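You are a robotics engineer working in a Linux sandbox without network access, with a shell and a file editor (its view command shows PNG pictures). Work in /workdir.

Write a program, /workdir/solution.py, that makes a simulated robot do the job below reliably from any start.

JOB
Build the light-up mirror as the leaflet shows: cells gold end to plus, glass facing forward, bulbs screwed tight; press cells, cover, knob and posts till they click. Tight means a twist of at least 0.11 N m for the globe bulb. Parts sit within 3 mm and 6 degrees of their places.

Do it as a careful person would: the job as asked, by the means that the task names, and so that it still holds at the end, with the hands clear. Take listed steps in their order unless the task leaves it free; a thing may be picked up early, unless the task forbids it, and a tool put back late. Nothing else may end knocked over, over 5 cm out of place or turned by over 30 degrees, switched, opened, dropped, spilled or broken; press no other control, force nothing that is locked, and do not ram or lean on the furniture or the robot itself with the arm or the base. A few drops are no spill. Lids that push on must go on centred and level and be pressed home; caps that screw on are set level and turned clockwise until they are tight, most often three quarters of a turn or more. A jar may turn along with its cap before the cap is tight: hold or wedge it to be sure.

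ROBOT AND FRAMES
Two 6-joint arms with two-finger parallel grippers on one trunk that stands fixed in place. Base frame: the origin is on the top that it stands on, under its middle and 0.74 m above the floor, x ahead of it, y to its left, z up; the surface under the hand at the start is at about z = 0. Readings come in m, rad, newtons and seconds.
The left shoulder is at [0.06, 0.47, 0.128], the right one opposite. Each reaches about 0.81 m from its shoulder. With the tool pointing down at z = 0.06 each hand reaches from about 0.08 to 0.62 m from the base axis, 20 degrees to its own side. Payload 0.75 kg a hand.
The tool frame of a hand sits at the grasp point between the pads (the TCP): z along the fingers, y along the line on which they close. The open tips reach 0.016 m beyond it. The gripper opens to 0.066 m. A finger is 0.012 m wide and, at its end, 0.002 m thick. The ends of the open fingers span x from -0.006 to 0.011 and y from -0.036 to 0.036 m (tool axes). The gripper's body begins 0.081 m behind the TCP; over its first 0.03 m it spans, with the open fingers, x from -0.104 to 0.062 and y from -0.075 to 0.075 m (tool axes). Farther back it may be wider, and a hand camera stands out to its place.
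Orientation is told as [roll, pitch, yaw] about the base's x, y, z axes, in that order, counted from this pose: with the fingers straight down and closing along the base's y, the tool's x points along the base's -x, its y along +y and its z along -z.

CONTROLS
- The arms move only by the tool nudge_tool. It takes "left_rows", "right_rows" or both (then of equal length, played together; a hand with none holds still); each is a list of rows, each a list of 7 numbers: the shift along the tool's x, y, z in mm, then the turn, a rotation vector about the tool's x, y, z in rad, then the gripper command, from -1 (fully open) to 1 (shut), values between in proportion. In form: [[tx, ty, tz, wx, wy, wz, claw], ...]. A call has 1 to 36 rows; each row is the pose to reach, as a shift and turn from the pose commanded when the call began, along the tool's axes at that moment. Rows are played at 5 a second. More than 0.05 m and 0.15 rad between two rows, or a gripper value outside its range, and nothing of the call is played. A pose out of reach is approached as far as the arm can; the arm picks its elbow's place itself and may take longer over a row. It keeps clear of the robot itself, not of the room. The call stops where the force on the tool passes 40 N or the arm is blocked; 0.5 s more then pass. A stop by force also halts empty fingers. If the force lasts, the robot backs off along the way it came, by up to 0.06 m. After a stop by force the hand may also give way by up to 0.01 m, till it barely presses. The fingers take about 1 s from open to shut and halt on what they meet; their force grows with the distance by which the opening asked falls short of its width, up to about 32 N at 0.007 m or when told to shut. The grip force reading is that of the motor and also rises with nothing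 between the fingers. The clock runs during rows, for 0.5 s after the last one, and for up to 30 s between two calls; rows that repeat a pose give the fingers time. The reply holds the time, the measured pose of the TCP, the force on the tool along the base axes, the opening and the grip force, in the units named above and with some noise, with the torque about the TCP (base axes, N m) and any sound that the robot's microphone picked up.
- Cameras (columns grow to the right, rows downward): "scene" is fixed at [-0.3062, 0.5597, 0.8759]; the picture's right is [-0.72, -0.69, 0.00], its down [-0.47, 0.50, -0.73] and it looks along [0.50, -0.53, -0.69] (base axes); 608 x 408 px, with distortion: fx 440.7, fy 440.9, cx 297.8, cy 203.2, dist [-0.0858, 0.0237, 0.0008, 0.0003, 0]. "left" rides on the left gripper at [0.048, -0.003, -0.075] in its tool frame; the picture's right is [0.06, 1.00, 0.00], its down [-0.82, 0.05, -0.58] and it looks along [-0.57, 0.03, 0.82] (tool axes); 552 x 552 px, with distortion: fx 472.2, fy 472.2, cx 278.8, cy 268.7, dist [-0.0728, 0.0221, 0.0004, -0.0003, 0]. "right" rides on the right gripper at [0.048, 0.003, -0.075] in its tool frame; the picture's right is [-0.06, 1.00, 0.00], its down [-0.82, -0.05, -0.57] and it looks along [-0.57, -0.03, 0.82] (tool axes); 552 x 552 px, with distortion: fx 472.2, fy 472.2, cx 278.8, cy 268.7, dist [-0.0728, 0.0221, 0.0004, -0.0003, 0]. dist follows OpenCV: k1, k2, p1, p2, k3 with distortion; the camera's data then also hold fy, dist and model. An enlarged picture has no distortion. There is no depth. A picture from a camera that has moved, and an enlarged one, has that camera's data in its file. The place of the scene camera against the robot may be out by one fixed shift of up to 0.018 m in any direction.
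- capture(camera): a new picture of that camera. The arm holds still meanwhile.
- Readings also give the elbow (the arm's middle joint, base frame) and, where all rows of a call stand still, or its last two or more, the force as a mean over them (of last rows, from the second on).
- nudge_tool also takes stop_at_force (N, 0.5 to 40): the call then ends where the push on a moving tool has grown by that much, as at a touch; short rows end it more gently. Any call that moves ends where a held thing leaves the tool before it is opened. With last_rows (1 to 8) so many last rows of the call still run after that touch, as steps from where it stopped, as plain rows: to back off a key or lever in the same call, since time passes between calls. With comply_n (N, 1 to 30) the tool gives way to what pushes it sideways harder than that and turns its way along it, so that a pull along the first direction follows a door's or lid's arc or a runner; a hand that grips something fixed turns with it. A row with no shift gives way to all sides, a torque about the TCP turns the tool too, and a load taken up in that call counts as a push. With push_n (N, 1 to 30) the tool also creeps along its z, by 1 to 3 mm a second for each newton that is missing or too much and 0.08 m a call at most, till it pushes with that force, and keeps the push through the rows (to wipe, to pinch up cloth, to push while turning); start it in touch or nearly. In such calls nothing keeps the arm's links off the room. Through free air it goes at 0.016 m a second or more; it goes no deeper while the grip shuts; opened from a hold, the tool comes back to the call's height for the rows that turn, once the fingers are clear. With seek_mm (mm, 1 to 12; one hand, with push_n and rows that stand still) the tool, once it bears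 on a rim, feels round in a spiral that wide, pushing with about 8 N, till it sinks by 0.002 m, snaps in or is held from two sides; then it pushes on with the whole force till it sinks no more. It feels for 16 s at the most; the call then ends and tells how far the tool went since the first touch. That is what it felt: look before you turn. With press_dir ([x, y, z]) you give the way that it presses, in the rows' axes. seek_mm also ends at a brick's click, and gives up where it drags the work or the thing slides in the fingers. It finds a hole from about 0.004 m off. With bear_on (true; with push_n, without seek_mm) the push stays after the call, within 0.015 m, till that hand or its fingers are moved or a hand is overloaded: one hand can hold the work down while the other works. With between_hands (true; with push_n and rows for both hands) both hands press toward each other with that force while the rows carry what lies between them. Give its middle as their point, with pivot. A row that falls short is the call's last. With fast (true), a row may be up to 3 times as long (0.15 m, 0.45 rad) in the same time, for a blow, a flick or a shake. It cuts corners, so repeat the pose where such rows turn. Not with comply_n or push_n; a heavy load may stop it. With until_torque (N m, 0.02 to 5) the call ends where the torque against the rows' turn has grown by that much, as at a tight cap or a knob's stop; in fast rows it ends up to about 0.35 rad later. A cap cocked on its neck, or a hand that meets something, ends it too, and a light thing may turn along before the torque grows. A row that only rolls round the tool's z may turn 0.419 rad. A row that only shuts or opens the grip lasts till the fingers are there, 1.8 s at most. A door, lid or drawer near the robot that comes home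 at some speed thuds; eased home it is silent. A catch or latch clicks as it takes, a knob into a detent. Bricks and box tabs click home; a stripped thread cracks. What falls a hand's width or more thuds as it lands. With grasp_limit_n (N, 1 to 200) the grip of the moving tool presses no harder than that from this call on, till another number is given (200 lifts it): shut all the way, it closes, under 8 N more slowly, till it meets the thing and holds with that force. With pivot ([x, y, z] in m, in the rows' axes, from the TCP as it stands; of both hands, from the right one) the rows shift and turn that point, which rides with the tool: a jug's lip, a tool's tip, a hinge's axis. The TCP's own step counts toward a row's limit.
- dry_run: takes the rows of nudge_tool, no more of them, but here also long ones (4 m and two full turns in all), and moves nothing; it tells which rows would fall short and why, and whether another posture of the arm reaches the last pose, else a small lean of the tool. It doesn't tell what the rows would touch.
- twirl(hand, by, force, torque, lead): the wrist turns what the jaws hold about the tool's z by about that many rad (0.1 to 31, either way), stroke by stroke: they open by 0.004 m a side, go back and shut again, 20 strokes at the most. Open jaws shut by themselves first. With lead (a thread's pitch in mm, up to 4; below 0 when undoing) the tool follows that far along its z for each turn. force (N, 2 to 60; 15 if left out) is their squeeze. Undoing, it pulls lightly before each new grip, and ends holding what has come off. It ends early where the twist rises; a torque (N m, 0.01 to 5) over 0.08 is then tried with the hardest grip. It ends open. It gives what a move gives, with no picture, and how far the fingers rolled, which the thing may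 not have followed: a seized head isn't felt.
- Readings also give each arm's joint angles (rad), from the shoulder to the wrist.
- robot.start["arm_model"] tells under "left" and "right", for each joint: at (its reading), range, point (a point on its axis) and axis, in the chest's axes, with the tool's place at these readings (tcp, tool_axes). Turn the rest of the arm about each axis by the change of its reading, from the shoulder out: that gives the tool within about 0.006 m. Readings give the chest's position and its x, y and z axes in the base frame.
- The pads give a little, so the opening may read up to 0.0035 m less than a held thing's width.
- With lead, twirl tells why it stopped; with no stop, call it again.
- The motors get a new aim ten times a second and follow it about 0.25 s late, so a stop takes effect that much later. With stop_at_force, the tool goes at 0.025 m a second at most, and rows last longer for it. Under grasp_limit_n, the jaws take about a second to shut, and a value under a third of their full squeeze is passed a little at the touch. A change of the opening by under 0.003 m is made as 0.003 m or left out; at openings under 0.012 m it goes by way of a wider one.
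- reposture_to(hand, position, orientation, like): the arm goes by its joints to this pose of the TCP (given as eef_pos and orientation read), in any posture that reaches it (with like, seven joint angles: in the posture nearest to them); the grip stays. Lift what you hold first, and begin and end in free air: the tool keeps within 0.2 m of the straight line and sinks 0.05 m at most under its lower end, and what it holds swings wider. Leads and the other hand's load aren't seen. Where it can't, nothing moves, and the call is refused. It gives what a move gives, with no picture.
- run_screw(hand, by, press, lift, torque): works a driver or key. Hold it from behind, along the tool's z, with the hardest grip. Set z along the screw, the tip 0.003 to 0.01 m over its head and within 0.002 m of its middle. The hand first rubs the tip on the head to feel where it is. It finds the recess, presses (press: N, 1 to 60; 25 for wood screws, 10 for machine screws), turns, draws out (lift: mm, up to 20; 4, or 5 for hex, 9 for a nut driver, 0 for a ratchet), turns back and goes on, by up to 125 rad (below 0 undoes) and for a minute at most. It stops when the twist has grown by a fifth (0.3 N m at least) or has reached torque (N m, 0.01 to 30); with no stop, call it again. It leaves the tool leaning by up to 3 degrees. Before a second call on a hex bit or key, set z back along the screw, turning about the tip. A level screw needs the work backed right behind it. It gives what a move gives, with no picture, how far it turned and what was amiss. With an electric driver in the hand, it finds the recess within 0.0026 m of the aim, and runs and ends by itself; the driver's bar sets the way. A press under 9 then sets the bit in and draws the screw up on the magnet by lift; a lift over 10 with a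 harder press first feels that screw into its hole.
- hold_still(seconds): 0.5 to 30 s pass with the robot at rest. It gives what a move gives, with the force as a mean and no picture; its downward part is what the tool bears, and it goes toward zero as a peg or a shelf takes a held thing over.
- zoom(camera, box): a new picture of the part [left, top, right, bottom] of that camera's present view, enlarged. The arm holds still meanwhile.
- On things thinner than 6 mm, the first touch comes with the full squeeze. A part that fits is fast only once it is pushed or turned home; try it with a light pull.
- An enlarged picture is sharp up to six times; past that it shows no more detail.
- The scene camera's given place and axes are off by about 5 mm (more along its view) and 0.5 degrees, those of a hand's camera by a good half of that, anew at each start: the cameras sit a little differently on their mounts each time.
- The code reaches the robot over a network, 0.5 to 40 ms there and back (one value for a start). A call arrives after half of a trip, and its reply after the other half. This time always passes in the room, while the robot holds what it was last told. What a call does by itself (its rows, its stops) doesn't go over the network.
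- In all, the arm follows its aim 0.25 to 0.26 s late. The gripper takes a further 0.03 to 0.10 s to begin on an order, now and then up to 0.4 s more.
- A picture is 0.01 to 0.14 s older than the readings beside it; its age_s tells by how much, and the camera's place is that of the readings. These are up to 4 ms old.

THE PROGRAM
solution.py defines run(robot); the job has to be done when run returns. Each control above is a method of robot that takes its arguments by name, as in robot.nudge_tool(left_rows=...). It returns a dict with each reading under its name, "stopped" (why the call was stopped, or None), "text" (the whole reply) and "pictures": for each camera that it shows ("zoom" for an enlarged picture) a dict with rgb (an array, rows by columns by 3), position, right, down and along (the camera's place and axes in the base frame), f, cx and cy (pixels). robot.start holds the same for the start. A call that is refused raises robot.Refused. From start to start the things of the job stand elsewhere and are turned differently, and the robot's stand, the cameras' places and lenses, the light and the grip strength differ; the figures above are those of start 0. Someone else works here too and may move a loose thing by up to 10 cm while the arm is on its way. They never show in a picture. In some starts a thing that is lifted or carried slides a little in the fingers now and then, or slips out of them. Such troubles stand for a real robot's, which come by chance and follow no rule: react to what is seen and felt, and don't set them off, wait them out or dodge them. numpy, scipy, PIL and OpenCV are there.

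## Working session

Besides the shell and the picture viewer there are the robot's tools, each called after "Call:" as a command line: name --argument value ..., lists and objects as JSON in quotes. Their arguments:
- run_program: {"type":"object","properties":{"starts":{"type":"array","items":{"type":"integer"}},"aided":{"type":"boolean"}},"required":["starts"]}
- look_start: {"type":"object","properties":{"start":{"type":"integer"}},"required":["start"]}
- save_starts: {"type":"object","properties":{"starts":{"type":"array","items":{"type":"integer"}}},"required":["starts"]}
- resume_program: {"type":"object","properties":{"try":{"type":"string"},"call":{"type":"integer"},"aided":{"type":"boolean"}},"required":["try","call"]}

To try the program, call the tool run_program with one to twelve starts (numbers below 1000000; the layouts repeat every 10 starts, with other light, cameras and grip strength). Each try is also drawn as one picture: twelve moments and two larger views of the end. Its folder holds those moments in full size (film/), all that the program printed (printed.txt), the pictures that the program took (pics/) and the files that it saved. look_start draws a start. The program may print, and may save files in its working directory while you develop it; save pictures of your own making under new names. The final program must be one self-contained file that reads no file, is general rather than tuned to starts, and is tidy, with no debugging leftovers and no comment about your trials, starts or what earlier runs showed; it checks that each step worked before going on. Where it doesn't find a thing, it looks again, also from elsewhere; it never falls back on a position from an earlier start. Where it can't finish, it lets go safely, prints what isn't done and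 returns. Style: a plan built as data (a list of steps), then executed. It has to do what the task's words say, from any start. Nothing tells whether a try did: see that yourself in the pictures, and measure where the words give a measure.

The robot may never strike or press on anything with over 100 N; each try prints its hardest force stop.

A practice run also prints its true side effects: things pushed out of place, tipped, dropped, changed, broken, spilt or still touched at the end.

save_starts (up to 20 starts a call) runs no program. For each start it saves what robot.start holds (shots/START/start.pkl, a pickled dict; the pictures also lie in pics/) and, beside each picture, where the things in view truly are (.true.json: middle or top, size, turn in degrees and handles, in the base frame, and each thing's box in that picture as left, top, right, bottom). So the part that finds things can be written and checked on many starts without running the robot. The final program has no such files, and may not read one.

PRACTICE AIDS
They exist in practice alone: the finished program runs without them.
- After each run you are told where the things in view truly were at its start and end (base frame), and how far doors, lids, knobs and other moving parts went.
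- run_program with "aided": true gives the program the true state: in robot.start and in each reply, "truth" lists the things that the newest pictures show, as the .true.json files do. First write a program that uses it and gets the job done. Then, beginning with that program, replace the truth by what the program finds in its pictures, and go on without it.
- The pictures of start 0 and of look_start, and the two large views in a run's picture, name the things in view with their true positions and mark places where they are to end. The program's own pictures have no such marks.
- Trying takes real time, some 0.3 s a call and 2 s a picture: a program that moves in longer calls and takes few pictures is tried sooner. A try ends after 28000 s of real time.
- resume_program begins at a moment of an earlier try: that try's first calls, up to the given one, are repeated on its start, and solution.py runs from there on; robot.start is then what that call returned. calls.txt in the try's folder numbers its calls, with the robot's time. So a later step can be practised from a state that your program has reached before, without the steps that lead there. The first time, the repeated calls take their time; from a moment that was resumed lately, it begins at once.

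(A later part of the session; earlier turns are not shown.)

```bash
cd /workdir; cat src/s1_core.py
```

```text
"""Builds the light-up mirror with two arms.

One Kalman filter holds the errors of arms and cameras and the place of every part. It is corrected
by fitting the parts' outlines to pictures. The job is a list of steps (PLAN); for each, one hand
fetches and fits the part while the other hand's camera watches. Lengths are in mm, angles in rad.
"""
from collections import defaultdict
from contextlib import suppress
from dataclasses import dataclass
from functools import cached_property, partial
from itertools import chain, islice, product
from operator import itemgetter
from types import SimpleNamespace

import cv2
import numpy as np
from scipy.spatial import ConvexHull
from scipy.spatial.distance import cdist

DEG = np.pi / 180
X, Y, Z = np.eye(3)
AROUND = np.r_[np.eye(3), -np.eye(3)] * 20      # points by which to compare two poses
norm, first = np.linalg.norm, itemgetter(0)


class Trouble(Exception):
    """A step did not go as it should."""


class Lost(Trouble):
    """A thing is nowhere to be seen."""


class NoWay(Trouble):
    """An arm cannot get to where it should."""


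# ---------------------------------------------------------------- rigid motions

def pose(place=(0, 0, 0), turn=(0, 0, 0)):
    """The 4 x 4 pose with this place and rotation vector."""
    m = np.eye(4)
    m[:3, :3] = cv2.Rodrigues(np.array(turn, float))[0]
    m[:3, 3] = place
    return m


def turned(axis, angle):
    return pose(turn=axis * angle)


def raised(m, height):
    return pose(Z * height) @ m


def frame(x, y, z, place):
    """The pose with about these axes."""
    u, _, v = np.linalg.svd(np.c_[x, y, z])
    m = pose(place)
    m[:3, :3] = u @ v
    return m


def inverse(m):
    out = np.eye(4)
    out[:3, :3] = m[:3, :3].T
    out[:3, 3] = -m[:3, :3].T @ m[:3, 3]
    return out


def apply(m, points):
    return np.asarray(points, float) @ m[:3, :3].T + m[:3, 3]


def rotation_vector(m):
    return cv2.Rodrigues(np.ascontiguousarray(m[:3, :3]))[0].ravel()


def unit(v):
    return v / norm(v)


def adjoint(m):
    """Takes a small (shift, turn) in the axes of m to the same motion about the world's origin."""
    x, y, z = m[:3, 3]
    out = np.zeros((6, 6))
    out[:3, :3] = out[3:, 3:] = m[:3, :3]
    out[:3, 3:] = np.array([[0, -z, y], [z, 0, -x], [-y, x, 0]]) @ m[:3, :3]
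    return out


def grid(reach, step):
    """Shifts along x and y, up to reach (one number or two)."""
    return np.stack(np.meshgrid(*[np.arange(-r, r + step / 2, step) for r in np.ones(2) * reach], [0]), -1).reshape(-1, 3)


def spread(shift, turn):
    """Six standard deviations from a shift in mm and a turn in degrees (one or three of each)."""
    return np.r_[np.ones(3) * shift, np.ones(3) * turn * DEG]


# ---------------------------------------------------------------- shapes

class Solid:
    """A convex body that hides what lies behind it, except through the openings in its top."""

    def __init__(self, corners, openings=()):
        self.corners = np.array(corners, float)
        self.faces = np.unique(ConvexHull(self.corners).equations.round(6), axis=0)
        self.openings = np.array(openings, float).reshape(-1, 4)

    def gap(self, points):
        return (points @ self.faces[:, :3].T + self.faces[:, 3]).max(-1)

    def hides(self, eye, points):
        at_eye = self.faces[:, :3] @ eye + self.faces[:, 3] + 0.35
        rate = (points - eye) @ self.faces[:, :3].T
        crossing = -at_eye / np.where(abs(rate) < 1e-9, 1e-9, rate)
        enter = np.where(rate < -1e-9, crossing, 0).max(1).clip(0)
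        leave = np.where(rate < -1e-9, 1, crossing).min(1).clip(None, 1)
        hidden = enter < leave
        entry = eye + enter[:, None] * (points - eye)
        for opening in self.openings:
            within = [(abs(p[:, :2] - opening[:2]) < opening[2:] + 0.2).all(1) for p in (entry, points)]
            hidden &= ~(within[0] & within[1])
        return hidden


def unhidden(eye, points, bodies):
    """Which points no body hides from eye. A body is a pose with a list of solids."""
    free = np.ones(len(points), bool)
    for place, solids in bodies:
        to_body = inverse(place)
        own_eye, ends = apply(to_body, eye), apply(to_body, points)
        for solid in solids:
            free[free] = ~solid.hides(own_eye, ends[free])
    return free


def corners(low, high):
    return [(x, y, z) for x in (low[0], high[0]) for y in (low[1], high[1]) for z in (low[2], high[2])]


def circle(centre, radius, axis, count):
    """Points on a circle, and its direction at each."""
    u = unit(np.cross(axis, X if abs(axis[0]) < 0.7 else Y))
    v = np.cross(axis, u)
    a = np.linspace(0, 2 * np.pi, count, endpoint=False)[:, None]
    return centre + radius * (np.cos(a) * u + np.sin(a) * v), np.cos(a) * v - np.sin(a) * u


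class Shape:
    """What a thing shows to a camera: edges, round outlines, coloured spots and solids."""

    def __init__(self, step=1.5, rests=((0, 0, 0),), axis=None):
        self.step = step        # the distance between the points of its outline
        self.rests = rests      # the ways in which it may lie, as turns in degrees
        self.axis = axis        # the axis about which it is round, if any
        self.edges, self.rods, self.balls, self.solids, self.spots = [], [], [], [], {}

    def _along(self, a, b):
        count = max(2, int(norm(b - a) / self.step + 0.37))
        return a + (np.arange(count)[:, None] + 0.5) / count * (b - a)

    def line(self, a, b):
        a, b = np.array(a, float), np.array(b, float)
        points = self._along(a, b)
        self.edges.append((points, np.tile(unit(b - a), (len(points), 1))))

    def rectangle(self, centre, half_x, half_y, trim=1.0):
        x, y, z = centre
        for k in (1, -1):
            self.line((x + k * half_x, y - half_y + trim, z), (x + k * half_x, y + half_y - trim, z))
            self.line((x - half_x + trim, y + k * half_y, z), (x + half_x - trim, y + k * half_y, z))

    def ring(self, centre, radius, axis=Z):
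        self.edges.append(circle(centre, radius, axis, max(16, int(6 * radius / self.step))))

    def rod(self, a, b, radius):
        """The outline of a cylinder, or of a rounded edge."""
        a, b = np.array(a, float), np.array(b, float)
        self.rods.append((self._along(a, b), unit(b - a), radius))

    def ball(self, centre, radius):
        self.balls.append((np.array(centre, float), radius))
        bands = [circle(centre + Z * radius * np.sin(a), radius * np.cos(a), Z, 12)[0]
                 for a in np.linspace(-1.3, 1.3, 7)]
        self.solids.append(Solid(np.vstack(bands)))

    def cylinder(self, a, b, radius):
        """The outline and the solid of a cylinder, without its rims."""
        axis = unit(np.subtract(b, a))
        self.rod(a, b, radius)
        self.solids.append(Solid(np.vstack([circle(end, radius, axis, 24)[0] for end in (a, b)])))

    def block(self, low, high, trim=1.0):
        """The twelve edges and the solid of a box."""
        low, high = np.array(low, float), np.array(high, float)
        self.solids.append(Solid(corners(low, high)))
        for start in np.array(corners(low, high)):
            for k, axis in enumerate((X, Y, Z)):
                if start[k] == low[k] and high[k] - low[k] > 2 * trim + 1:
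                    self.line(start + axis * trim, start + axis * (high[k] - low[k] - trim))

    def paint(self, colour, xs, ys, zs):
        points = np.stack(np.meshgrid(xs, ys, zs), -1).reshape(-1, 3)
        self.spots[colour] = np.vstack([self.spots.get(colour, np.zeros((0, 3))), points])

    def outline(self, eye):
        """Points on all edges and on the outlines as seen from eye, with their directions."""
        parts = list(self.edges)
        for points, axis, radius in self.rods:
            to_eye = eye - points[0] - axis * ((eye - points[0]) @ axis)
            sine = min(1.0, radius / norm(to_eye))
            across = np.cross(axis, unit(to_eye)) * np.sqrt(1 - sine ** 2)
            for k in (1, -1):
                parts.append((points + radius * (sine * unit(to_eye) + k * across), np.tile(axis, (len(points), 1))))
        for centre, radius in self.balls:
            to_eye, sine = unit(eye - centre), radius / norm(eye - centre)
            parts.append(circle(centre + to_eye * radius * sine, radius * np.sqrt(1 - sine ** 2), to_eye, 72))
        return np.vstack([p for p, _ in parts]), np.vstack([d for _, d in parts])

    def corners(self):
        return np.vstack([solid.corners for solid in self.solids])

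    def middle(self):
        return (self.corners().min(0) + self.corners().max(0)) / 2

    def resting(self, rest, angle, spot):
        """The pose in which the shape stands on spot in that way, turned by angle."""
        place = turned(Z, angle) @ pose(turn=np.array(rest) * DEG)
        return pose(spot - np.r_[apply(place, self.middle())[:2], apply(place, self.corners())[:, 2].min()]) @ place

    def levelled(self, place):
        """The pose that looks like place and, if the shape is round, has its next axis as high as can be."""
        if self.axis is None:
            return place
        side = np.roll(self.axis, 1)
        return place @ turned(self.axis, np.arctan2(place[2, :3] @ np.cross(self.axis, side), place[2, :3] @ side))


# ---------------------------------------------------------------- pictures

# Each colour as (red against green, yellow against blue), in logarithms, and how far it may stray.
COLOURS = {"pink": (0.27, 0.13, 0.08, 0.11), "wood": (0.14, 0.26, 0.06, 0.10), "gold": (0.19, 0.50, 0.11, 0.24),
           "blue": (-0.20, -0.40, 0.24, 0.30), "white": (0.04, 0.09, 0.06, 0.10)}
CHANCE = 0.3        # how well a place in a picture matches by chance


class Picture:
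    """An undistorted picture, as brightness and two colour contrasts."""

    def __init__(self, camera, shot):
        self.camera, self.rgb = camera, shot["rgb"]
        self.focal, self.centre = shot["f"], np.array([shot["cx"], shot["cy"]])
        self.size = np.array(self.rgb.shape[1::-1])
        red, green, blue = cv2.split(np.log(cv2.GaussianBlur(self.rgb.astype(np.float32), (0, 0), 0.7) + 25))
        self.layers = np.dstack([(red + green + blue) / 3, red - green, (red + green) / 2 - blue])
        grain = np.median(norm(self.layers[:, 2:] - self.layers[:, :-2], axis=2)) / 2
        self.faint = max(0.008, 2.2 * float(grain))

    def project(self, points):
        return points[..., :2] / points[..., 2:].clip(1) * self.focal + self.centre

    def shows(self, pixels):
        return ((pixels > 4) & (pixels < self.size - 5)).all(-1)

    def sample(self, pixels):
        pixels = pixels.astype(np.float32)
        return cv2.remap(self.layers, pixels[..., 0], pixels[..., 1], cv2.INTER_LINEAR, None, cv2.BORDER_REPLICATE)

    def edges(self, pixels, normals, reach):
        """The offsets and strengths of the four strongest edges along each normal."""
        steps = np.arange(-reach - 2, reach + 3, dtype=float)
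        lines = pixels[:, None] + steps[:, None] * normals[:, None]
        along = normals[:, None, ::-1] * (-1, 1)
        profile = sum(self.sample(lines + k * along) for k in (-1.5, 0, 1.5)) / 3
        slope = norm(profile[:, 2:] - profile[:, :-2], axis=2) / 2
        a, b, c = slope[:, :-2], slope[:, 1:-1], slope[:, 2:]
        peaks = np.where((b > a) & (b >= c) & (b > self.faint), b, 0)
        best = np.arange(len(pixels))[:, None], np.argsort(-peaks, 1)[:, :4]
        between = (a - c)[best] / np.minimum(2 * (a - 2 * b + c)[best], -1e-9) * (peaks[best] > 0)
        return steps[2:-2][best[1]] + between, peaks[best].clip(0, 0.07)

    def maps(self, slack, colours, blots=()):
        """For eight directions: how well an edge across it lies within slack pixels, leaving out those at the blots.
        Then the maps of the colours. All have a border that says nothing."""
        kept = np.ones(self.rgb.shape[:2], np.float32)
        for pixel in blots:
            cv2.circle(kept, (int(pixel[0]), int(pixel[1])), 3, 0, -1)
        smooth = cv2.GaussianBlur(self.layers, (0, 0), 0.8)
        right, down = cv2.Sobel(smooth, -1, 1, 0) / 8, cv2.Sobel(smooth, -1, 0, 1) / 8
        disc = cv2.getStructuringElement(cv2.MORPH_ELLIPSE, (2 * int(slack / 2 + 0.5) + 1,) * 2)
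        maps = []
        for angle in np.arange(8) * np.pi / 8:
            c, s = np.float32([np.cos(angle), np.sin(angle)])
            across = norm(right * c + down * s, axis=2) - norm(down * c - right * s, axis=2)
            maps.append(cv2.GaussianBlur(cv2.dilate((across / 0.025).clip(0, 1) * kept, disc), (0, 0), 0.5 + slack / 3))
        return np.pad(np.float32(maps + [self.colour_map(c) for c in colours]), ((0, 0), (1, 1), (1, 1)), constant_values=CHANCE)

    def scores(self, maps, probes, shifts):
        """For each shift of the probes (world point, map, weight): their weighted sum in the maps."""
        to_camera = inverse(self.camera.pose)
        points = np.float32(apply(to_camera, probes[:, :3])) + np.float32(shifts @ to_camera[:3, :3].T)[:, None]
        pixels = np.clip(self.project(points) + 1.5, 0, self.size + 1).astype(int)
        return maps[probes[:, 3].astype(int), pixels[..., 1], pixels[..., 0]] @ probes[:, 4]

    def colour_map(self, colour):
        *middle, stray_red, stray_yellow = COLOURS[colour]
        contrast = cv2.GaussianBlur(self.layers, (0, 0), 1.5)
        miss = norm((contrast[..., 1:] - middle) / (stray_red, stray_yellow), axis=2)
        return (1.8 - miss).clip(0, 1) * (contrast[..., 0] > np.log(55))


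# ---------------------------------------------------------------- what is believed about the world

SLIDE = spread((1, 1, 0.15), (0.15, 0.15, 1))      # a small slide along the x-y plane


class Belief:
    """Mean and covariance of the errors of all links, six numbers for each."""

    def __init__(self):
        self.mean, self.cov = np.zeros(0), np.zeros((0, 0))


class Link:
    """An uncertain pose in a chain of frames."""

    def __init__(self, belief, anchor, deviation):
        self.belief, self.at = belief, slice(len(belief.mean), len(belief.mean) + 6)
        belief.mean, belief.cov = np.pad(belief.mean, (0, 6)), np.pad(belief.cov, (0, 6))
        self.reset(anchor, deviation)

    @property
    def error(self):
        return self.belief.mean[self.at]

    def reset(self, anchor, deviation):
        self.anchor = anchor
        self.fade(0, deviation)

    def fade(self, keep, deviation):
        """Keeps only that share of what is known about this link."""
        self.belief.mean[self.at] *= keep
        self.belief.cov[self.at] *= keep
        self.belief.cov[:, self.at] *= keep
        self.loosen(deviation * np.sqrt(1 - keep ** 2))

    def loosen(self, deviation, axes=np.eye(4)):
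        self.belief.cov[self.at, self.at] += adjoint(axes) * deviation ** 2 @ adjoint(axes).T

    def after(self, parent):
        """Pose and Jacobian (world motion per error) of the frame that this link hangs on parent."""
        start, jacobian = parent.locate() if parent else (np.eye(4), np.zeros((6, len(self.belief.mean))))
< truncated lines 356-483 >
...es)
        cov = np.linalg.solve(np.eye(count) + self.belief.cov @ total, self.belief.cov)
        self.belief.mean = prior + cov @ (pull + total @ (self.belief.mean - prior))
        return (cov + cov.T) / 2

    def _align(self, picture, things, prior, widest):
        """Draws the outlines onto the picture's edges, within an ever narrower band."""
        cov, masks, bands = self.belief.cov, {}, {}
        for turn in range(9):
            terms = []
            for thing in things:
                place, jacobian = thing.locate()
                if turn in (0, 4):
                    masks[thing] = self.visible(picture, thing, place)[0]
                if masks[thing].sum() < 8:
                    continue
                points, pixels, normals, lengths = self.trace(picture, thing, place, masks[thing])
                gradient = self._gradient(picture, points, normals)
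                if thing not in bands:
                    relative = jacobian - picture.camera.locate()[1]
                    doubt = (gradient @ (relative @ self.belief.cov @ relative.T) * gradient).sum(1)
                    bands[thing] = np.clip(1.3 * np.sqrt(doubt.mean()), 1.5, widest)
                band = bands[thing] ** max(0, 1 - turn / 7)
                offsets, strengths = picture.edges(pixels, normals, int(2.5 * band) + 1)
                shares = strengths * np.exp(-0.5 * (offsets / band) ** 2)
                trust = shares.sum(1) / (shares.sum(1) + 0.01)
                misses = (shares * offsets).sum(1) / (shares.sum(1) + 1e-12)
                terms.append((thing, points, gradient, misses, trust * (lengths / 4).clip(0, 1) / (4 * band ** 2)))
            cov = self._solve(picture, prior, terms)
        return cov

    def judge(self, picture, thing):
        place = thing.pose
        outline, spots = self.visible(picture, thing, place)
        if outline.sum() < 8:
            return Sight()
        _, pixels, normals, lengths = self.trace(picture, thing, place, outline)
        offsets, strengths = picture.edges(pixels, normals, 2)
        slack = max(1.3, 0.4 * np.percentile(lengths, 80) / thing.shape.step)
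        hits = ((abs(offsets) < slack) & (strengths > 0)).any(1)
        to_camera, matches = inverse(picture.camera.pose) @ place, []
        for colour, mask in spots.items():
            if mask.any():
                column, row = picture.project(apply(to_camera, thing.shape.spots[colour][mask])).astype(int).T
                matches += list(picture.colour_map(colour)[row, column])
        return Sight(lengths.sum(), lengths @ hits / lengths.sum(), np.mean(matches) if len(matches) > 3 else 1.0)

    def fit(self, picture, things=None, start=None, widest=14):
        """Corrects the belief by the things that the picture bears out, and tells how well it shows each."""
        things = [t for t in things or self.things if t.known]
        prior, sights = self.belief.mean.copy(), {}
        things = [t for t in things if self.visible(picture, t, t.pose)[0].sum() >= 8]
        while things:
            self.belief.mean = (prior if start is None else start).copy()
            cov = self._align(picture, things, prior, widest)
            sights.update({t: self.judge(picture, t) for t in things})
            if all(sights[t].good for t in things):
                self.belief.cov = cov
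                break
            things = [t for t in things if sights[t].good]
            self.belief.mean = prior.copy()
        return defaultdict(Sight, sights)

    def look(self, camera, focus=None, span=None):
        return self.fit(self.snap(camera, focus, span))

    def search(self, picture, things, plane, reach, angles, step):
        """The likeliest motions of a group of things along the x-y plane of the frame plane."""
        slack = step * picture.focal / max(apply(inverse(picture.camera.pose), plane[:3, 3])[2], 60)
        colours = sorted({colour for thing in things for colour in thing.shape.spots})
        maps = picture.maps(slack, colours)
        shifts = grid(reach, step)
        found = []
        for angle in angles:
            motion = plane @ turned(Z, angle) @ inverse(plane)
            probes = self.probes(picture, [(thing, motion @ thing.pose) for thing in things], colours)
            scores = picture.scores(maps, probes, shifts @ plane[:3, :3].T) / max(probes[:, 4].sum(), 1)
            for _ in range(2 if len(angles) > 1 else 4):
                best = scores.argmax()
                found.append((scores[best], plane @ pose(shifts[best], Z * angle) @ inverse(plane)))
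                scores[norm(shifts - shifts[best], axis=1) < 4 * step] = 0
        return [motion for _, motion in sorted(found, key=first, reverse=True)]

    def probes(self, picture, placed, colours, others=()):
        """A thinned set of the points that things would show at these places, behind other bodies:
        rows of world point, number of its map and weight. The weights sum to the pixels of outline in view."""
        eye = picture.camera.pose[:3, 3]
        bodies = [(place, thing.shape.solids) for thing, place in placed] + list(others)
        edges, spots = [], [np.zeros((0, 5))]
        for thing, place in placed:
            sets = [thing.shape.outline(apply(inverse(place), eye))[0], *thing.shape.spots.values()]
            masks = np.split(unhidden(eye, apply(place, np.vstack(sets)), bodies), np.cumsum([len(s) for s in sets])[:-1])
            points, _, normals, lengths = self.trace(picture, thing, place, masks[0])
            edges.append(np.c_[points, np.round(np.arctan2(*normals.T[::-1]) * 8 / np.pi) % 8, lengths])
            for colour, own, mask in zip(thing.shape.spots, sets[1:], masks[1:]):
                spots.append(np.c_[apply(place, own), np.tile((8 + colours.index(colour), 1), (len(own), 1))][mask])
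        edges, spots = np.vstack(edges), np.vstack(spots)
        probes = []
        for group, count, share in ((edges, 170, 0.65), (spots, 50, 0.35)):
            group = group[::len(group) // count + 1]
            probes.append(np.c_[group[:, :4], group[:, 4] * share * edges[:, 4].sum() / max(group[:, 4].sum(), 1)])
        return np.vstack(probes)

    def _mean_for(self, picture, things, motion):
        """The likeliest errors with which the things would appear as if they had made that motion."""
        prior = self.belief.mean.copy()
        to_camera = inverse(picture.camera.pose) @ motion
        marks = {t: t.shape.corners()[::len(t.shape.corners()) // 16 + 1] for t in things}
        aims = {t: picture.project(apply(to_camera @ t.pose, marks[t])) for t in things}
        for _ in range(4):
            terms = []
            for thing in things:
                points = apply(thing.pose, marks[thing])
                misses = aims[thing] - picture.project(apply(inverse(picture.camera.pose), points))
                points, normals = points.repeat(2, 0), np.tile(np.eye(2), (len(points), 1))
                weights = picture.shows(aims[thing]).repeat(2) / 4.0
                terms.append((thing, points, self._gradient(picture, points, normals), misses.ravel(), weights))
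            self._solve(picture, prior, terms)
        mean, self.belief.mean = self.belief.mean, prior
        return mean

    def remember(self, thing):
        """A function that brings back what is believed now, with the present place of thing."""
        mean, cov, anchor, parent = self.belief.mean.copy(), self.belief.cov.copy(), thing.link.anchor, thing.parent

        def bring_back():
            self.belief.mean, self.belief.cov, thing.link.anchor, thing.parent = mean.copy(), cov.copy(), anchor, parent
        return bring_back

    def acquire(self, picture, things, plane, reach, angles, step, deviation=None, bar=0.0):
        """Searches for a group of things and tells the quality of the match, or 0 if none is above bar.
        With a deviation (in the axes of plane), the first of them is taken to have moved;
        without, the miss is put down to the errors of arm and camera."""
        chief, place, was_known = things[0], things[0].pose, [t.known for t in things]
        for thing in things:
            thing.known = True
        undo, results = self.remember(chief), []
        tried = [apply(place, chief.shape.corners())] if bar else []
        for motion in self.search(picture, things, plane, reach, angles, step):
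            marks = apply(motion @ place, chief.shape.corners())
            if len(tried) == 4 or any(abs(marks - other).max() < 1.5 * step for other in tried):
                continue
            tried.append(marks)
            if deviation is None:
                sights = self.fit(picture, things, self._mean_for(picture, things, motion), widest=7)
            else:
                chief.hang(chief.parent, motion @ place, deviation, motion @ plane)
                sights = self.fit(picture, things, widest=7)
            if sights[chief].good:
                quality = np.average([sights[t].quality for t in things], weights=[sights[t].length for t in things])
                results += [(quality, self.remember(chief))] if quality > bar else []
            undo()
        if not results:
            for thing, known in zip(things, was_known):
                thing.known = known
        quality, adopt = max(results, key=first, default=(0, undo))
        adopt()
        return quality

    def follow(self, picture, thing, plane):
        """Fits the picture. If it shows thing poorly, tries whether that has slid along the y of plane,
        and then whether it has moved in that plane in any way."""
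        sights = self.fit(picture)
        for enough, reach, angles, doubt in ((0.85, (0, 24), np.zeros(1), 1), (0.68, 20, np.arange(-24, 25, 3) * DEG, 2.5)):
            old, undo = sights[thing], self.remember(thing)
            if old.length < 40 or old.edges > enough:
                break
            self.acquire(picture, [thing], plane, reach, angles, 2, doubt * SLIDE, max(0.5, old.quality + 0.08))
            new = self.judge(picture, thing)
            if new.quality > 0.5 and new.length * (new.edges - 0.3) > 1.2 * old.length * (old.edges - 0.3):
                sights[thing] = new
            else:
                undo()
        return sights


class Hunt:
    """The search, in several pictures at once, for a part that may lie in any way."""

    def __init__(self, cell, part):
        self.cell, self.vision, self.part, self.chance = cell, cell.vision, part, cell.chance
        self.colours, self.views, self.maps = list(part.shape.spots), [], []

    def add(self, picture):
        """Keeps a picture, with its camera's pose, the bodies in it and the edges that other things explain."""
        things = [t for t in self.cell.things if t.known and t is not self.part]
        bodies = [(t.pose, t.shape.solids) for t in things]
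        bodies += [body for arm in self.cell.arms for body in arm.bodies(picture.camera)]
        blots = [self.vision.trace(picture, t, t.pose, self.vision.visible(picture, t, t.pose)[0])[1] for t in things]
        picture.camera = SimpleNamespace(pose=picture.camera.pose)
        self.views = self.views[-3:] + [(picture, bodies, np.vstack(blots))]

    def _prepare(self, spot, slack):
        """Makes the maps that allow for a miss of slack mm at spot."""
        self.maps = [picture.maps(slack * picture.focal / norm(spot - picture.camera.pose[:3, 3]), self.colours, blots)
                     for picture, _, blots in self.views]

    def _scores(self, place, shifts, behind=True):
        """For each shift of the part from place: how many mm of its outline the pictures bear out beyond chance."""
        total = 0
        for (picture, bodies, _), maps in zip(self.views, self.maps):
            probes = self.vision.probes(picture, [(self.part, place)], self.colours, bodies if behind else ())
            scale = norm(place[:3, 3] - picture.camera.pose[:3, 3]) / picture.focal
            total += (picture.scores(maps, probes, shifts) - 1.3 * CHANCE * probes[:, 4].sum()) * scale
        return total

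    def match(self, place):
        """The share of the part that the pictures bear out at that pose."""
        probes = [self.vision.probes(picture, [(self.part, place)], self.colours, bodies) for picture, bodies, _ in self.views]
        scores = [view[0].scores(maps, own, np.zeros((1, 3)))[0] for view, maps, own in zip(self.views, self.maps, probes)]
        return sum(scores) / (sum(own[:, 4].sum() for own in probes) + 100)

    def scan(self, spot, reach, step):
        """The likeliest poses in which the part rests on the table or on a holder, within reach of spot."""
        shape, shifts, found = self.part.shape, grid(reach, step), []
        shifts[:, 2] = self.cell.heights(spot + shifts)
        radius = norm(shape.corners() - shape.middle(), axis=1).max()
        self._prepare(spot * (1, 1, 0), step)
        for rest, angle in product(shape.rests, np.linspace(0, 2 * np.pi, max(16, int(radius * 0.9)), endpoint=False)):
            place = shape.resting(rest, angle, spot * (1, 1, 0))
            scores = self._scores(place, shifts, False)
            for _ in range(3):
                best = scores.argmax()
                found.append((scores[best], pose(shifts[best]) @ place))
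                scores[norm(shifts - shifts[best], axis=1) < 4 * step] = -np.inf
        return self._best(found, 24, 12)

    def _best(self, found, count, apart):
        """The best of some scored poses that differ from each other by more than apart."""
        marks, kept = self.part.shape.middle() + AROUND, []
        for _, place in sorted(found, key=first, reverse=True):
            place = self.part.shape.levelled(place)
            if all(abs(apply(place - other, marks)).max() > apart for other in kept):
                kept.append(place)
            if len(kept) == count:
                break
        return kept

    def refine(self, places):
        """Improves poses by ever smaller changes, picked by chance, and gives the best few."""
        middle = pose(self.part.shape.middle())
        for shift, turn, count in ((7, 20, 12), (4, 12, 8), (2.5, 7, 6), (1.5, 4, 4), (0.8, 2, 3)):
            self._prepare((places[0] @ middle)[:3, 3], 0.4 + shift / 2)
            found = []
            for place in places:
                trials = []
                for size in (0, *[turn * DEG] * (160 // len(places))):
                    trial = place @ middle @ pose(turn=self.chance.normal(0, size, 3) / 1.5) @ inverse(middle)
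                    shifts = self.chance.normal(0, shift, (250, 3)) * np.linspace(0, 1.3, 250)[:, None]
                    scores = self._scores(trial, shifts)
                    trials.append((scores.max(), pose(shifts[scores.argmax()]) @ trial))
                found += sorted(trials, key=first, reverse=True)[:2]
            places = self._best(found, count, 1.5 * shift)
        return places
```

```bash
cd /workdir; sed -n 350,490p src/s1_core.py; cat src/s2_kit.py
```

```text
    def loosen(self, deviation, axes=np.eye(4)):
        self.belief.cov[self.at, self.at] += adjoint(axes) * deviation ** 2 @ adjoint(axes).T

    def after(self, parent):
        """Pose and Jacobian (world motion per error) of the frame that this link hangs on parent."""
        start, jacobian = parent.locate() if parent else (np.eye(4), np.zeros((6, len(self.belief.mean))))
        end = start @ self.anchor @ pose(self.error[:3], self.error[3:])
        jacobian[:, self.at] = adjoint(end)
        return end, jacobian


class Thing:
    """Something that stands on the table (parent None), in another thing or in a hand."""

    def __init__(self, belief, name, shape, parent=None, place=np.eye(4), deviation=spread(0, 0)):
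        self.name, self.shape, self.parent = name, shape, parent
        self.link = Link(belief, place, deviation)
        self.known = False

    def locate(self):
        return self.link.after(self.parent)

    @property
    def pose(self):
        return self.locate()[0]

    @property
    def middle(self):
        return apply(self.pose, self.shape.middle())

    def hang(self, parent, world_pose, deviation, axes=None):
        self.parent = parent
        self.link.reset(inverse(parent.pose) @ world_pose if parent else world_pose, np.zeros(6))
        self.loosen(deviation, axes)

    def loosen(self, deviation, axes=None):
        """Allows for a motion along and about these axes of the world, or else along and about its own."""
        self.link.loosen(deviation, np.eye(4) if axes is None else inverse(self.pose) @ axes)


class Camera(Thing):
    def __init__(self, belief, name, shot, parent, parent_pose, deviation):
        place = frame(shot["right"], shot["down"], shot["along"], np.array(shot["position"]) * 1000)
        super().__init__(belief, name, None, parent, inverse(parent_pose) @ place, deviation)
        self.focal, self.centre = shot["f"], np.array([shot["cx"], shot["cy"]])
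        self.size = np.array(shot["rgb"].shape[1::-1])


@dataclass
class Sight:
    """How well a picture bears out a thing's believed pose."""
    length: float = 0.0     # pixels of outline in view
    edges: float = 0.0      # the share of them that lies on edges
    colour: float = 1.0     # the share of its coloured spots that have their colour

    @property
    def quality(self):
        return self.edges * (0.4 + 0.6 * self.colour)

    @property
    def good(self):
        return self.length > 40 and self.edges > (0.42 if self.colour > 0.4 else 0.72)


class Vision:
    """Takes pictures and corrects the belief by them."""

    def __init__(self, cell):
        self.cell, self.belief, self.arms, self.things = cell, cell.belief, cell.arms, cell.things

    def snap(self, camera, focus=None, span=None):
        """A picture of the whole view, or of about span mm round the point focus."""
        low, high = np.zeros(2), camera.size
        if focus is not None:
            point = apply(inverse(camera.pose), focus)
            share = np.clip(span * camera.focal / max(point[2], 1) / camera.size.min(), 0.2, 1)
            middle = point[:2] / max(point[2], 1) * camera.focal + camera.centre
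            size = np.round(camera.size * share)
            low = np.clip(np.round(middle - size / 2), 0, camera.size - size)
            high = low + size
        self.cell.come_to_rest()
        reply = self.cell.call("zoom", camera=camera.name, box=[int(v) for v in (*low, *high)])
        return Picture(camera, reply["pictures"]["zoom"])

    def _in_view(self, picture, thing, place, point_sets):
        """For each set of points of a thing at that place: which are in the picture and not hidden."""
        camera = picture.camera.pose
        points = apply(place, np.vstack(point_sets))
        local = apply(inverse(camera), points)
        free = (local[:, 2] > 30) & picture.shows(picture.project(local))
        bodies = [(place if t is thing else t.pose, t.shape.solids) for t in self.things if t.known or t is thing]
        bodies += [body for arm in self.arms if thing in self.things for body in arm.bodies(picture.camera)]
        free[free] = unhidden(camera[:3, 3], points[free], bodies)
        return np.split(free, np.cumsum([len(s) for s in point_sets])[:-1])

    def visible(self, picture, thing, place):
        """Masks of the visible points of a thing's outline and of each of its colours."""
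        points, _ = thing.shape.outline(apply(inverse(place), picture.camera.pose[:3, 3]))
        outline, *spots = self._in_view(picture, thing, place, [points, *thing.shape.spots.values()])
        return outline, dict(zip(thing.shape.spots, spots))

    @staticmethod
    def trace(picture, thing, place, mask):
        """World points, pixels, normals and pixel lengths of the masked points of an outline."""
        camera = picture.camera.pose
        points, directions = thing.shape.outline(apply(inverse(place), camera[:3, 3]))
        to_camera = inverse(camera) @ place
        pixels = picture.project(apply(to_camera, points[mask]))
        along = picture.project(apply(to_camera, points[mask] + 0.1 * directions[mask])) - pixels
        length = norm(along, axis=1) + 1e-9
        normals = along[:, ::-1] * (-1, 1) / length[:, None]
        return apply(place, points[mask]), pixels, normals, length * 10 * thing.shape.step

    @staticmethod
    def _gradient(picture, points, normals):
        """Pixels that each world point moves along its normal, per world motion."""
        camera = picture.camera.pose
        local = apply(inverse(camera), points)
        pull = np.c_[normals, -(normals * local[:, :2]).sum(1) / local[:, 2]] * picture.focal / local[:, 2:]
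        pull = pull @ camera[:3, :3].T
        return np.c_[pull, np.cross(points, pull)]

    def _solve(self, picture, prior, terms):
        """One step of the iterated filter. Returns the covariance that goes with the new mean."""
        count = len(prior)
        total, pull = np.zeros((count, count)), np.zeros(count)
        for thing, points, gradient, misses, weights in terms:
            relative = thing.locate()[1] - picture.camera.locate()[1]
            information = gradient.T @ (gradient * weights[:, None])
            to_world = adjoint(pose(points.mean(0)))
            floor = to_world @ np.diag(spread(0.08, 0.08) ** 2) @ to_world.T
            temper = np.linalg.inv(np.eye(6) + information @ floor)
            total += relative.T @ temper @ information @ relative
            pull += relative.T @ temper @ gradient.T @ (weights * misses)
        cov = np.linalg.solve(np.eye(count) + self.belief.cov @ total, self.belief.cov)
        self.belief.mean = prior + cov @ (pull + total @ (self.belief.mean - prior))
        return (cov + cov.T) / 2

    def _align(self, picture, things, prior, widest):
        """Draws the outlines onto the picture's edges, within an ever narrower band."""
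        cov, masks, bands = self.belief.cov, {}, {}


# ---------------------------------------------------------------- the kit
# A part's frame has the axes of the finished mirror: x to its back, y to the left, z up.

def slab(shape, half_x, half_y, top, rounding, openings=(), bottom=0.3):
    """A plate with rounded corners and softened edges."""
    outline = []
    for k in (1, -1):
        x, y = half_x - rounding - 1, half_y - rounding - 1
        shape.rod((k * (half_x - 1), -y, top - 1), (k * (half_x - 1), y, top - 1), 1)
        shape.rod((-x, k * (half_y - 1), top - 1), (x, k * (half_y - 1), top - 1), 1)
        for j in (1, -1):
            centre = np.array([k * (half_x - rounding), j * (half_y - rounding), 0])
            outline += [centre + rounding * np.array([k * np.cos(a), j * np.sin(a), 0]) for a in np.arange(4) * 30 * DEG]
    shape.rectangle((0, 0, bottom), half_x - 0.2, half_y - 0.2, rounding + 1)
    shape.solids.append(Solid(outline + [p + Z * top for p in outline], openings))


def plinth_shape():
    s = Shape(2.0, ())
    bay, holes = (-25, 62, 34, 40), [(45, 100, 10.3, 12.3), (45, -100, 10.3, 12.3), (-30, -92, 3.3, 6.3)]
    slab(s, 70, 125, 30, 10, [(x, y, a + 1.5, b + 1.5) for x, y, a, b in [bay] + holes])
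    for (x, y, a, b), wide, deep in [(bay, 1, 1)] + [(hole, 1.5, 2) for hole in holes]:
        s.rectangle((x, y, 30 - deep), a, b)
        s.rectangle((x, y, 30), a + wide, b + wide)
    for x in (-40.5, -9.5):
        for side in (0.75, -0.75):
            for k in (1, -1):
                s.line((x + side, 11 + k, 30), (x + side, 11 + 4 * k, 30))
                s.line((x + k, 11 + side, 30), (x + 4 * k, 11 + side, 30))
    s.cylinder((-30, -30, 32), (-30, -30, 41), 3)
    s.paint("pink", (-64, -45, -15, 20, 64), np.linspace(-116, 0, 6), 30.2)
    s.paint("pink", (-64, 22, 64), np.linspace(20, 116, 5), 30.2)
    return s


def tray_shape(half_x=135, half_y=90, top=22, rounding=5):
    s = Shape(2.5, ())
    slab(s, half_x, half_y, top, rounding)
    s.paint("wood", np.linspace(8 - half_x, half_x - 8, 10), np.linspace(5 - half_y, half_y - 5, 6), top + 0.2)
    return s


def cell_shape(radius=8.9, minus=32.3, band=-14.2, plus=-30.7):
    s = Shape(axis=Y)
    s.cylinder((0, plus, 0), (0, minus, 0), radius)
    for y, inset in ((minus, 0.3), (band, 0), (plus, 0.3)):
        s.ring((0, y, 0), radius - inset, Y)
    for angle in np.arange(8) * 45 * DEG:
        x, z = 9.1 * np.cos(angle), 9.1 * np.sin(angle)
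        s.paint("blue", x, np.linspace(-8, 28, 5), z)
        s.paint("gold", x, (-28, -23, -18), z)
    return s


def cover_shape(under=6.5, top=8.5, grip_x=6, grip_y=15.6, height=22, skirt_x=33.7, skirt_y=39.7, chamfer=1.5):
    s = Shape()
    s.block((-37, -43, under), (37, 43, top), 2)
    s.block((-grip_x, -grip_y, top), (grip_x, grip_y, height), 1.5)
    s.block((-skirt_x, -skirt_y, chamfer), (skirt_x, skirt_y, under + 1), 2)
    s.rectangle((0, 0, 0), skirt_x - chamfer, skirt_y - chamfer)
    s.paint("white", (-30, -18, 18, 30), (-35, -12, 12, 35), top + 0.2)
    return s


def knob_shape(radius=12.85, seam=12, top=16.2, rim=12.2):
    s = Shape(1.2, ((0, 0, 0), (180, 0, 0), (90, 0, 0)), Z)
    s.cylinder((0, 0, 0), (0, 0, 16), radius)
    s.ring((0, 0, 0), radius)
    s.ring((0, 0, 0), 4.3)
    s.ring((0, 0, seam), radius)
    s.ring((0, 0, top), rim)
    s.paint("gold", (-7, 0, 7), (-7, 0, 7), 17)
    for angle in np.arange(12) * 30 * DEG:
        s.paint("gold", 13.1 * np.cos(angle), 13.1 * np.sin(angle), (3, 6, 9))
    return s


def post_shape(shoulder=144.1, peg=6, peg_y=6, groove=3.6, mouth=6.15, chamfer=1.55, foot=1.2, seam=23.9, half_x=9.9, half_y=11.9):
    s = Shape(1.8, ((0, 0, 0), (90, 0, 0), (0, 90, 0)))
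    s.solids.append(Solid(corners((-half_x, -half_y, foot), (half_x, half_y, shoulder))))
    s.block((-peg, -peg_y, shoulder - 1), (peg, peg_y, 155 - chamfer))
    s.rectangle((0, 0, 155), peg - chamfer, peg_y - chamfer)
    s.rectangle((0, 0, 0), half_x - foot, half_y - foot)
    s.rectangle((0, 0, foot), half_x, half_y)
    s.rectangle((0, 0, seam), half_x, half_y)
    for k in (1, -1):
        for x in (half_x, mouth):
            s.line((k * x, -11, shoulder), (k * x, 11, shoulder))
        for y in (half_y, -half_y):
            s.line((k * half_x, y, 3), (k * half_x, y, shoulder - 1))
            s.line((k * groove, y, 28), (k * groove, y, shoulder - 12))
            s.line((k * mouth, y, shoulder), (k * half_x, y, shoulder))
    return s


def mirror_shape(half_x=2.8, half_y=91.9, height=119):
    s = Shape(2.0)
    s.block((-half_x, -half_y, 0), (half_x, half_y, height))
    return s


def rail_shape(top=30.6, pitch=62, outer=12.4, inner=8.9, half_x=16.05, half_y=122.1, bottom=0.1):
    s = Shape(2.0)
    slab(s, half_x, half_y, top, 4, bottom=bottom)
    for y in pitch * np.array([-1.5, -0.5, 0.5, 1.5]):
        s.ring((0, y, top + 0.1), outer)
        s.ring((0, y, top + 0.1), inner)
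    s.paint("pink", (-10, 10), (-114, -62, 0, 62, 114), top + 0.2)
    s.paint("pink", (-16.1, 16.1), np.linspace(-105, 105, 8), 15)
    return s


def bulb_shape(radius=16.4, neck=9.95, collar=15.4, screw=6.6, inset=0.25):
    s = Shape(1.2, ((74, 0, 0), (40, 0, 0)), Z)
    s.ball((0, 0, 40.5), radius)
    s.cylinder((0, 0, collar + 1), (0, 0, 22), neck)
    s.solids.append(Solid(np.vstack([circle(Z * z, r, Z, 16)[0] for z, r in ((22, neck), (30, 12.6))])))
    s.ring((0, 0, collar), neck - inset)
    s.cylinder((0, 0, 4), (0, 0, collar), screw)
    s.paint("white", (-7, 0, 7), (-7, 0, 7), 40.5 + radius)
    return s


def magnifier_shape(centre=70.2, radius=27.3, half=4.2, glass=24.7, stem_x=2.8, stem_y=5.9):
    s = Shape(1.5, ((0, 90, 0), (0, -90, 0)))
    s.cylinder((-half, 0, centre), (half, 0, centre), radius)
    for x in (half, -half):
        s.ring((x * 0.9, 0, centre), radius - 0.2, X)
    s.ring((-half, 0, centre), glass, X)
    s.block((-stem_x, -stem_y, 0), (stem_x, stem_y, centre - radius + 1))
    for angle in np.arange(16) * 22.5 * DEG:
        s.paint("gold", 0, 28.2 * np.cos(angle), centre + 28.2 * np.sin(angle))
    s.paint("gold", half + 0.3, (-14, 0, 14), centre + np.array([-14, 0, 14]))
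    return s


def finger_shape(opening):
    """The edges of a hand's fingers that its own camera sees, in the tool frame."""
    s = Shape(0.8)
    for k in (1, -1):
        def point(x, y, z):
            return x, k * (opening / 2 + y), z
        s.line(point(7.7, 0, 14.8), point(-0.5, 0, 14.9))
        s.line(point(-2.2, 0.2, 13.1), point(-23.3, 6.0, -45))
        s.line(point(8.3, 3.45, 13.3), point(14.0, 15.8, -15))
    return s
```

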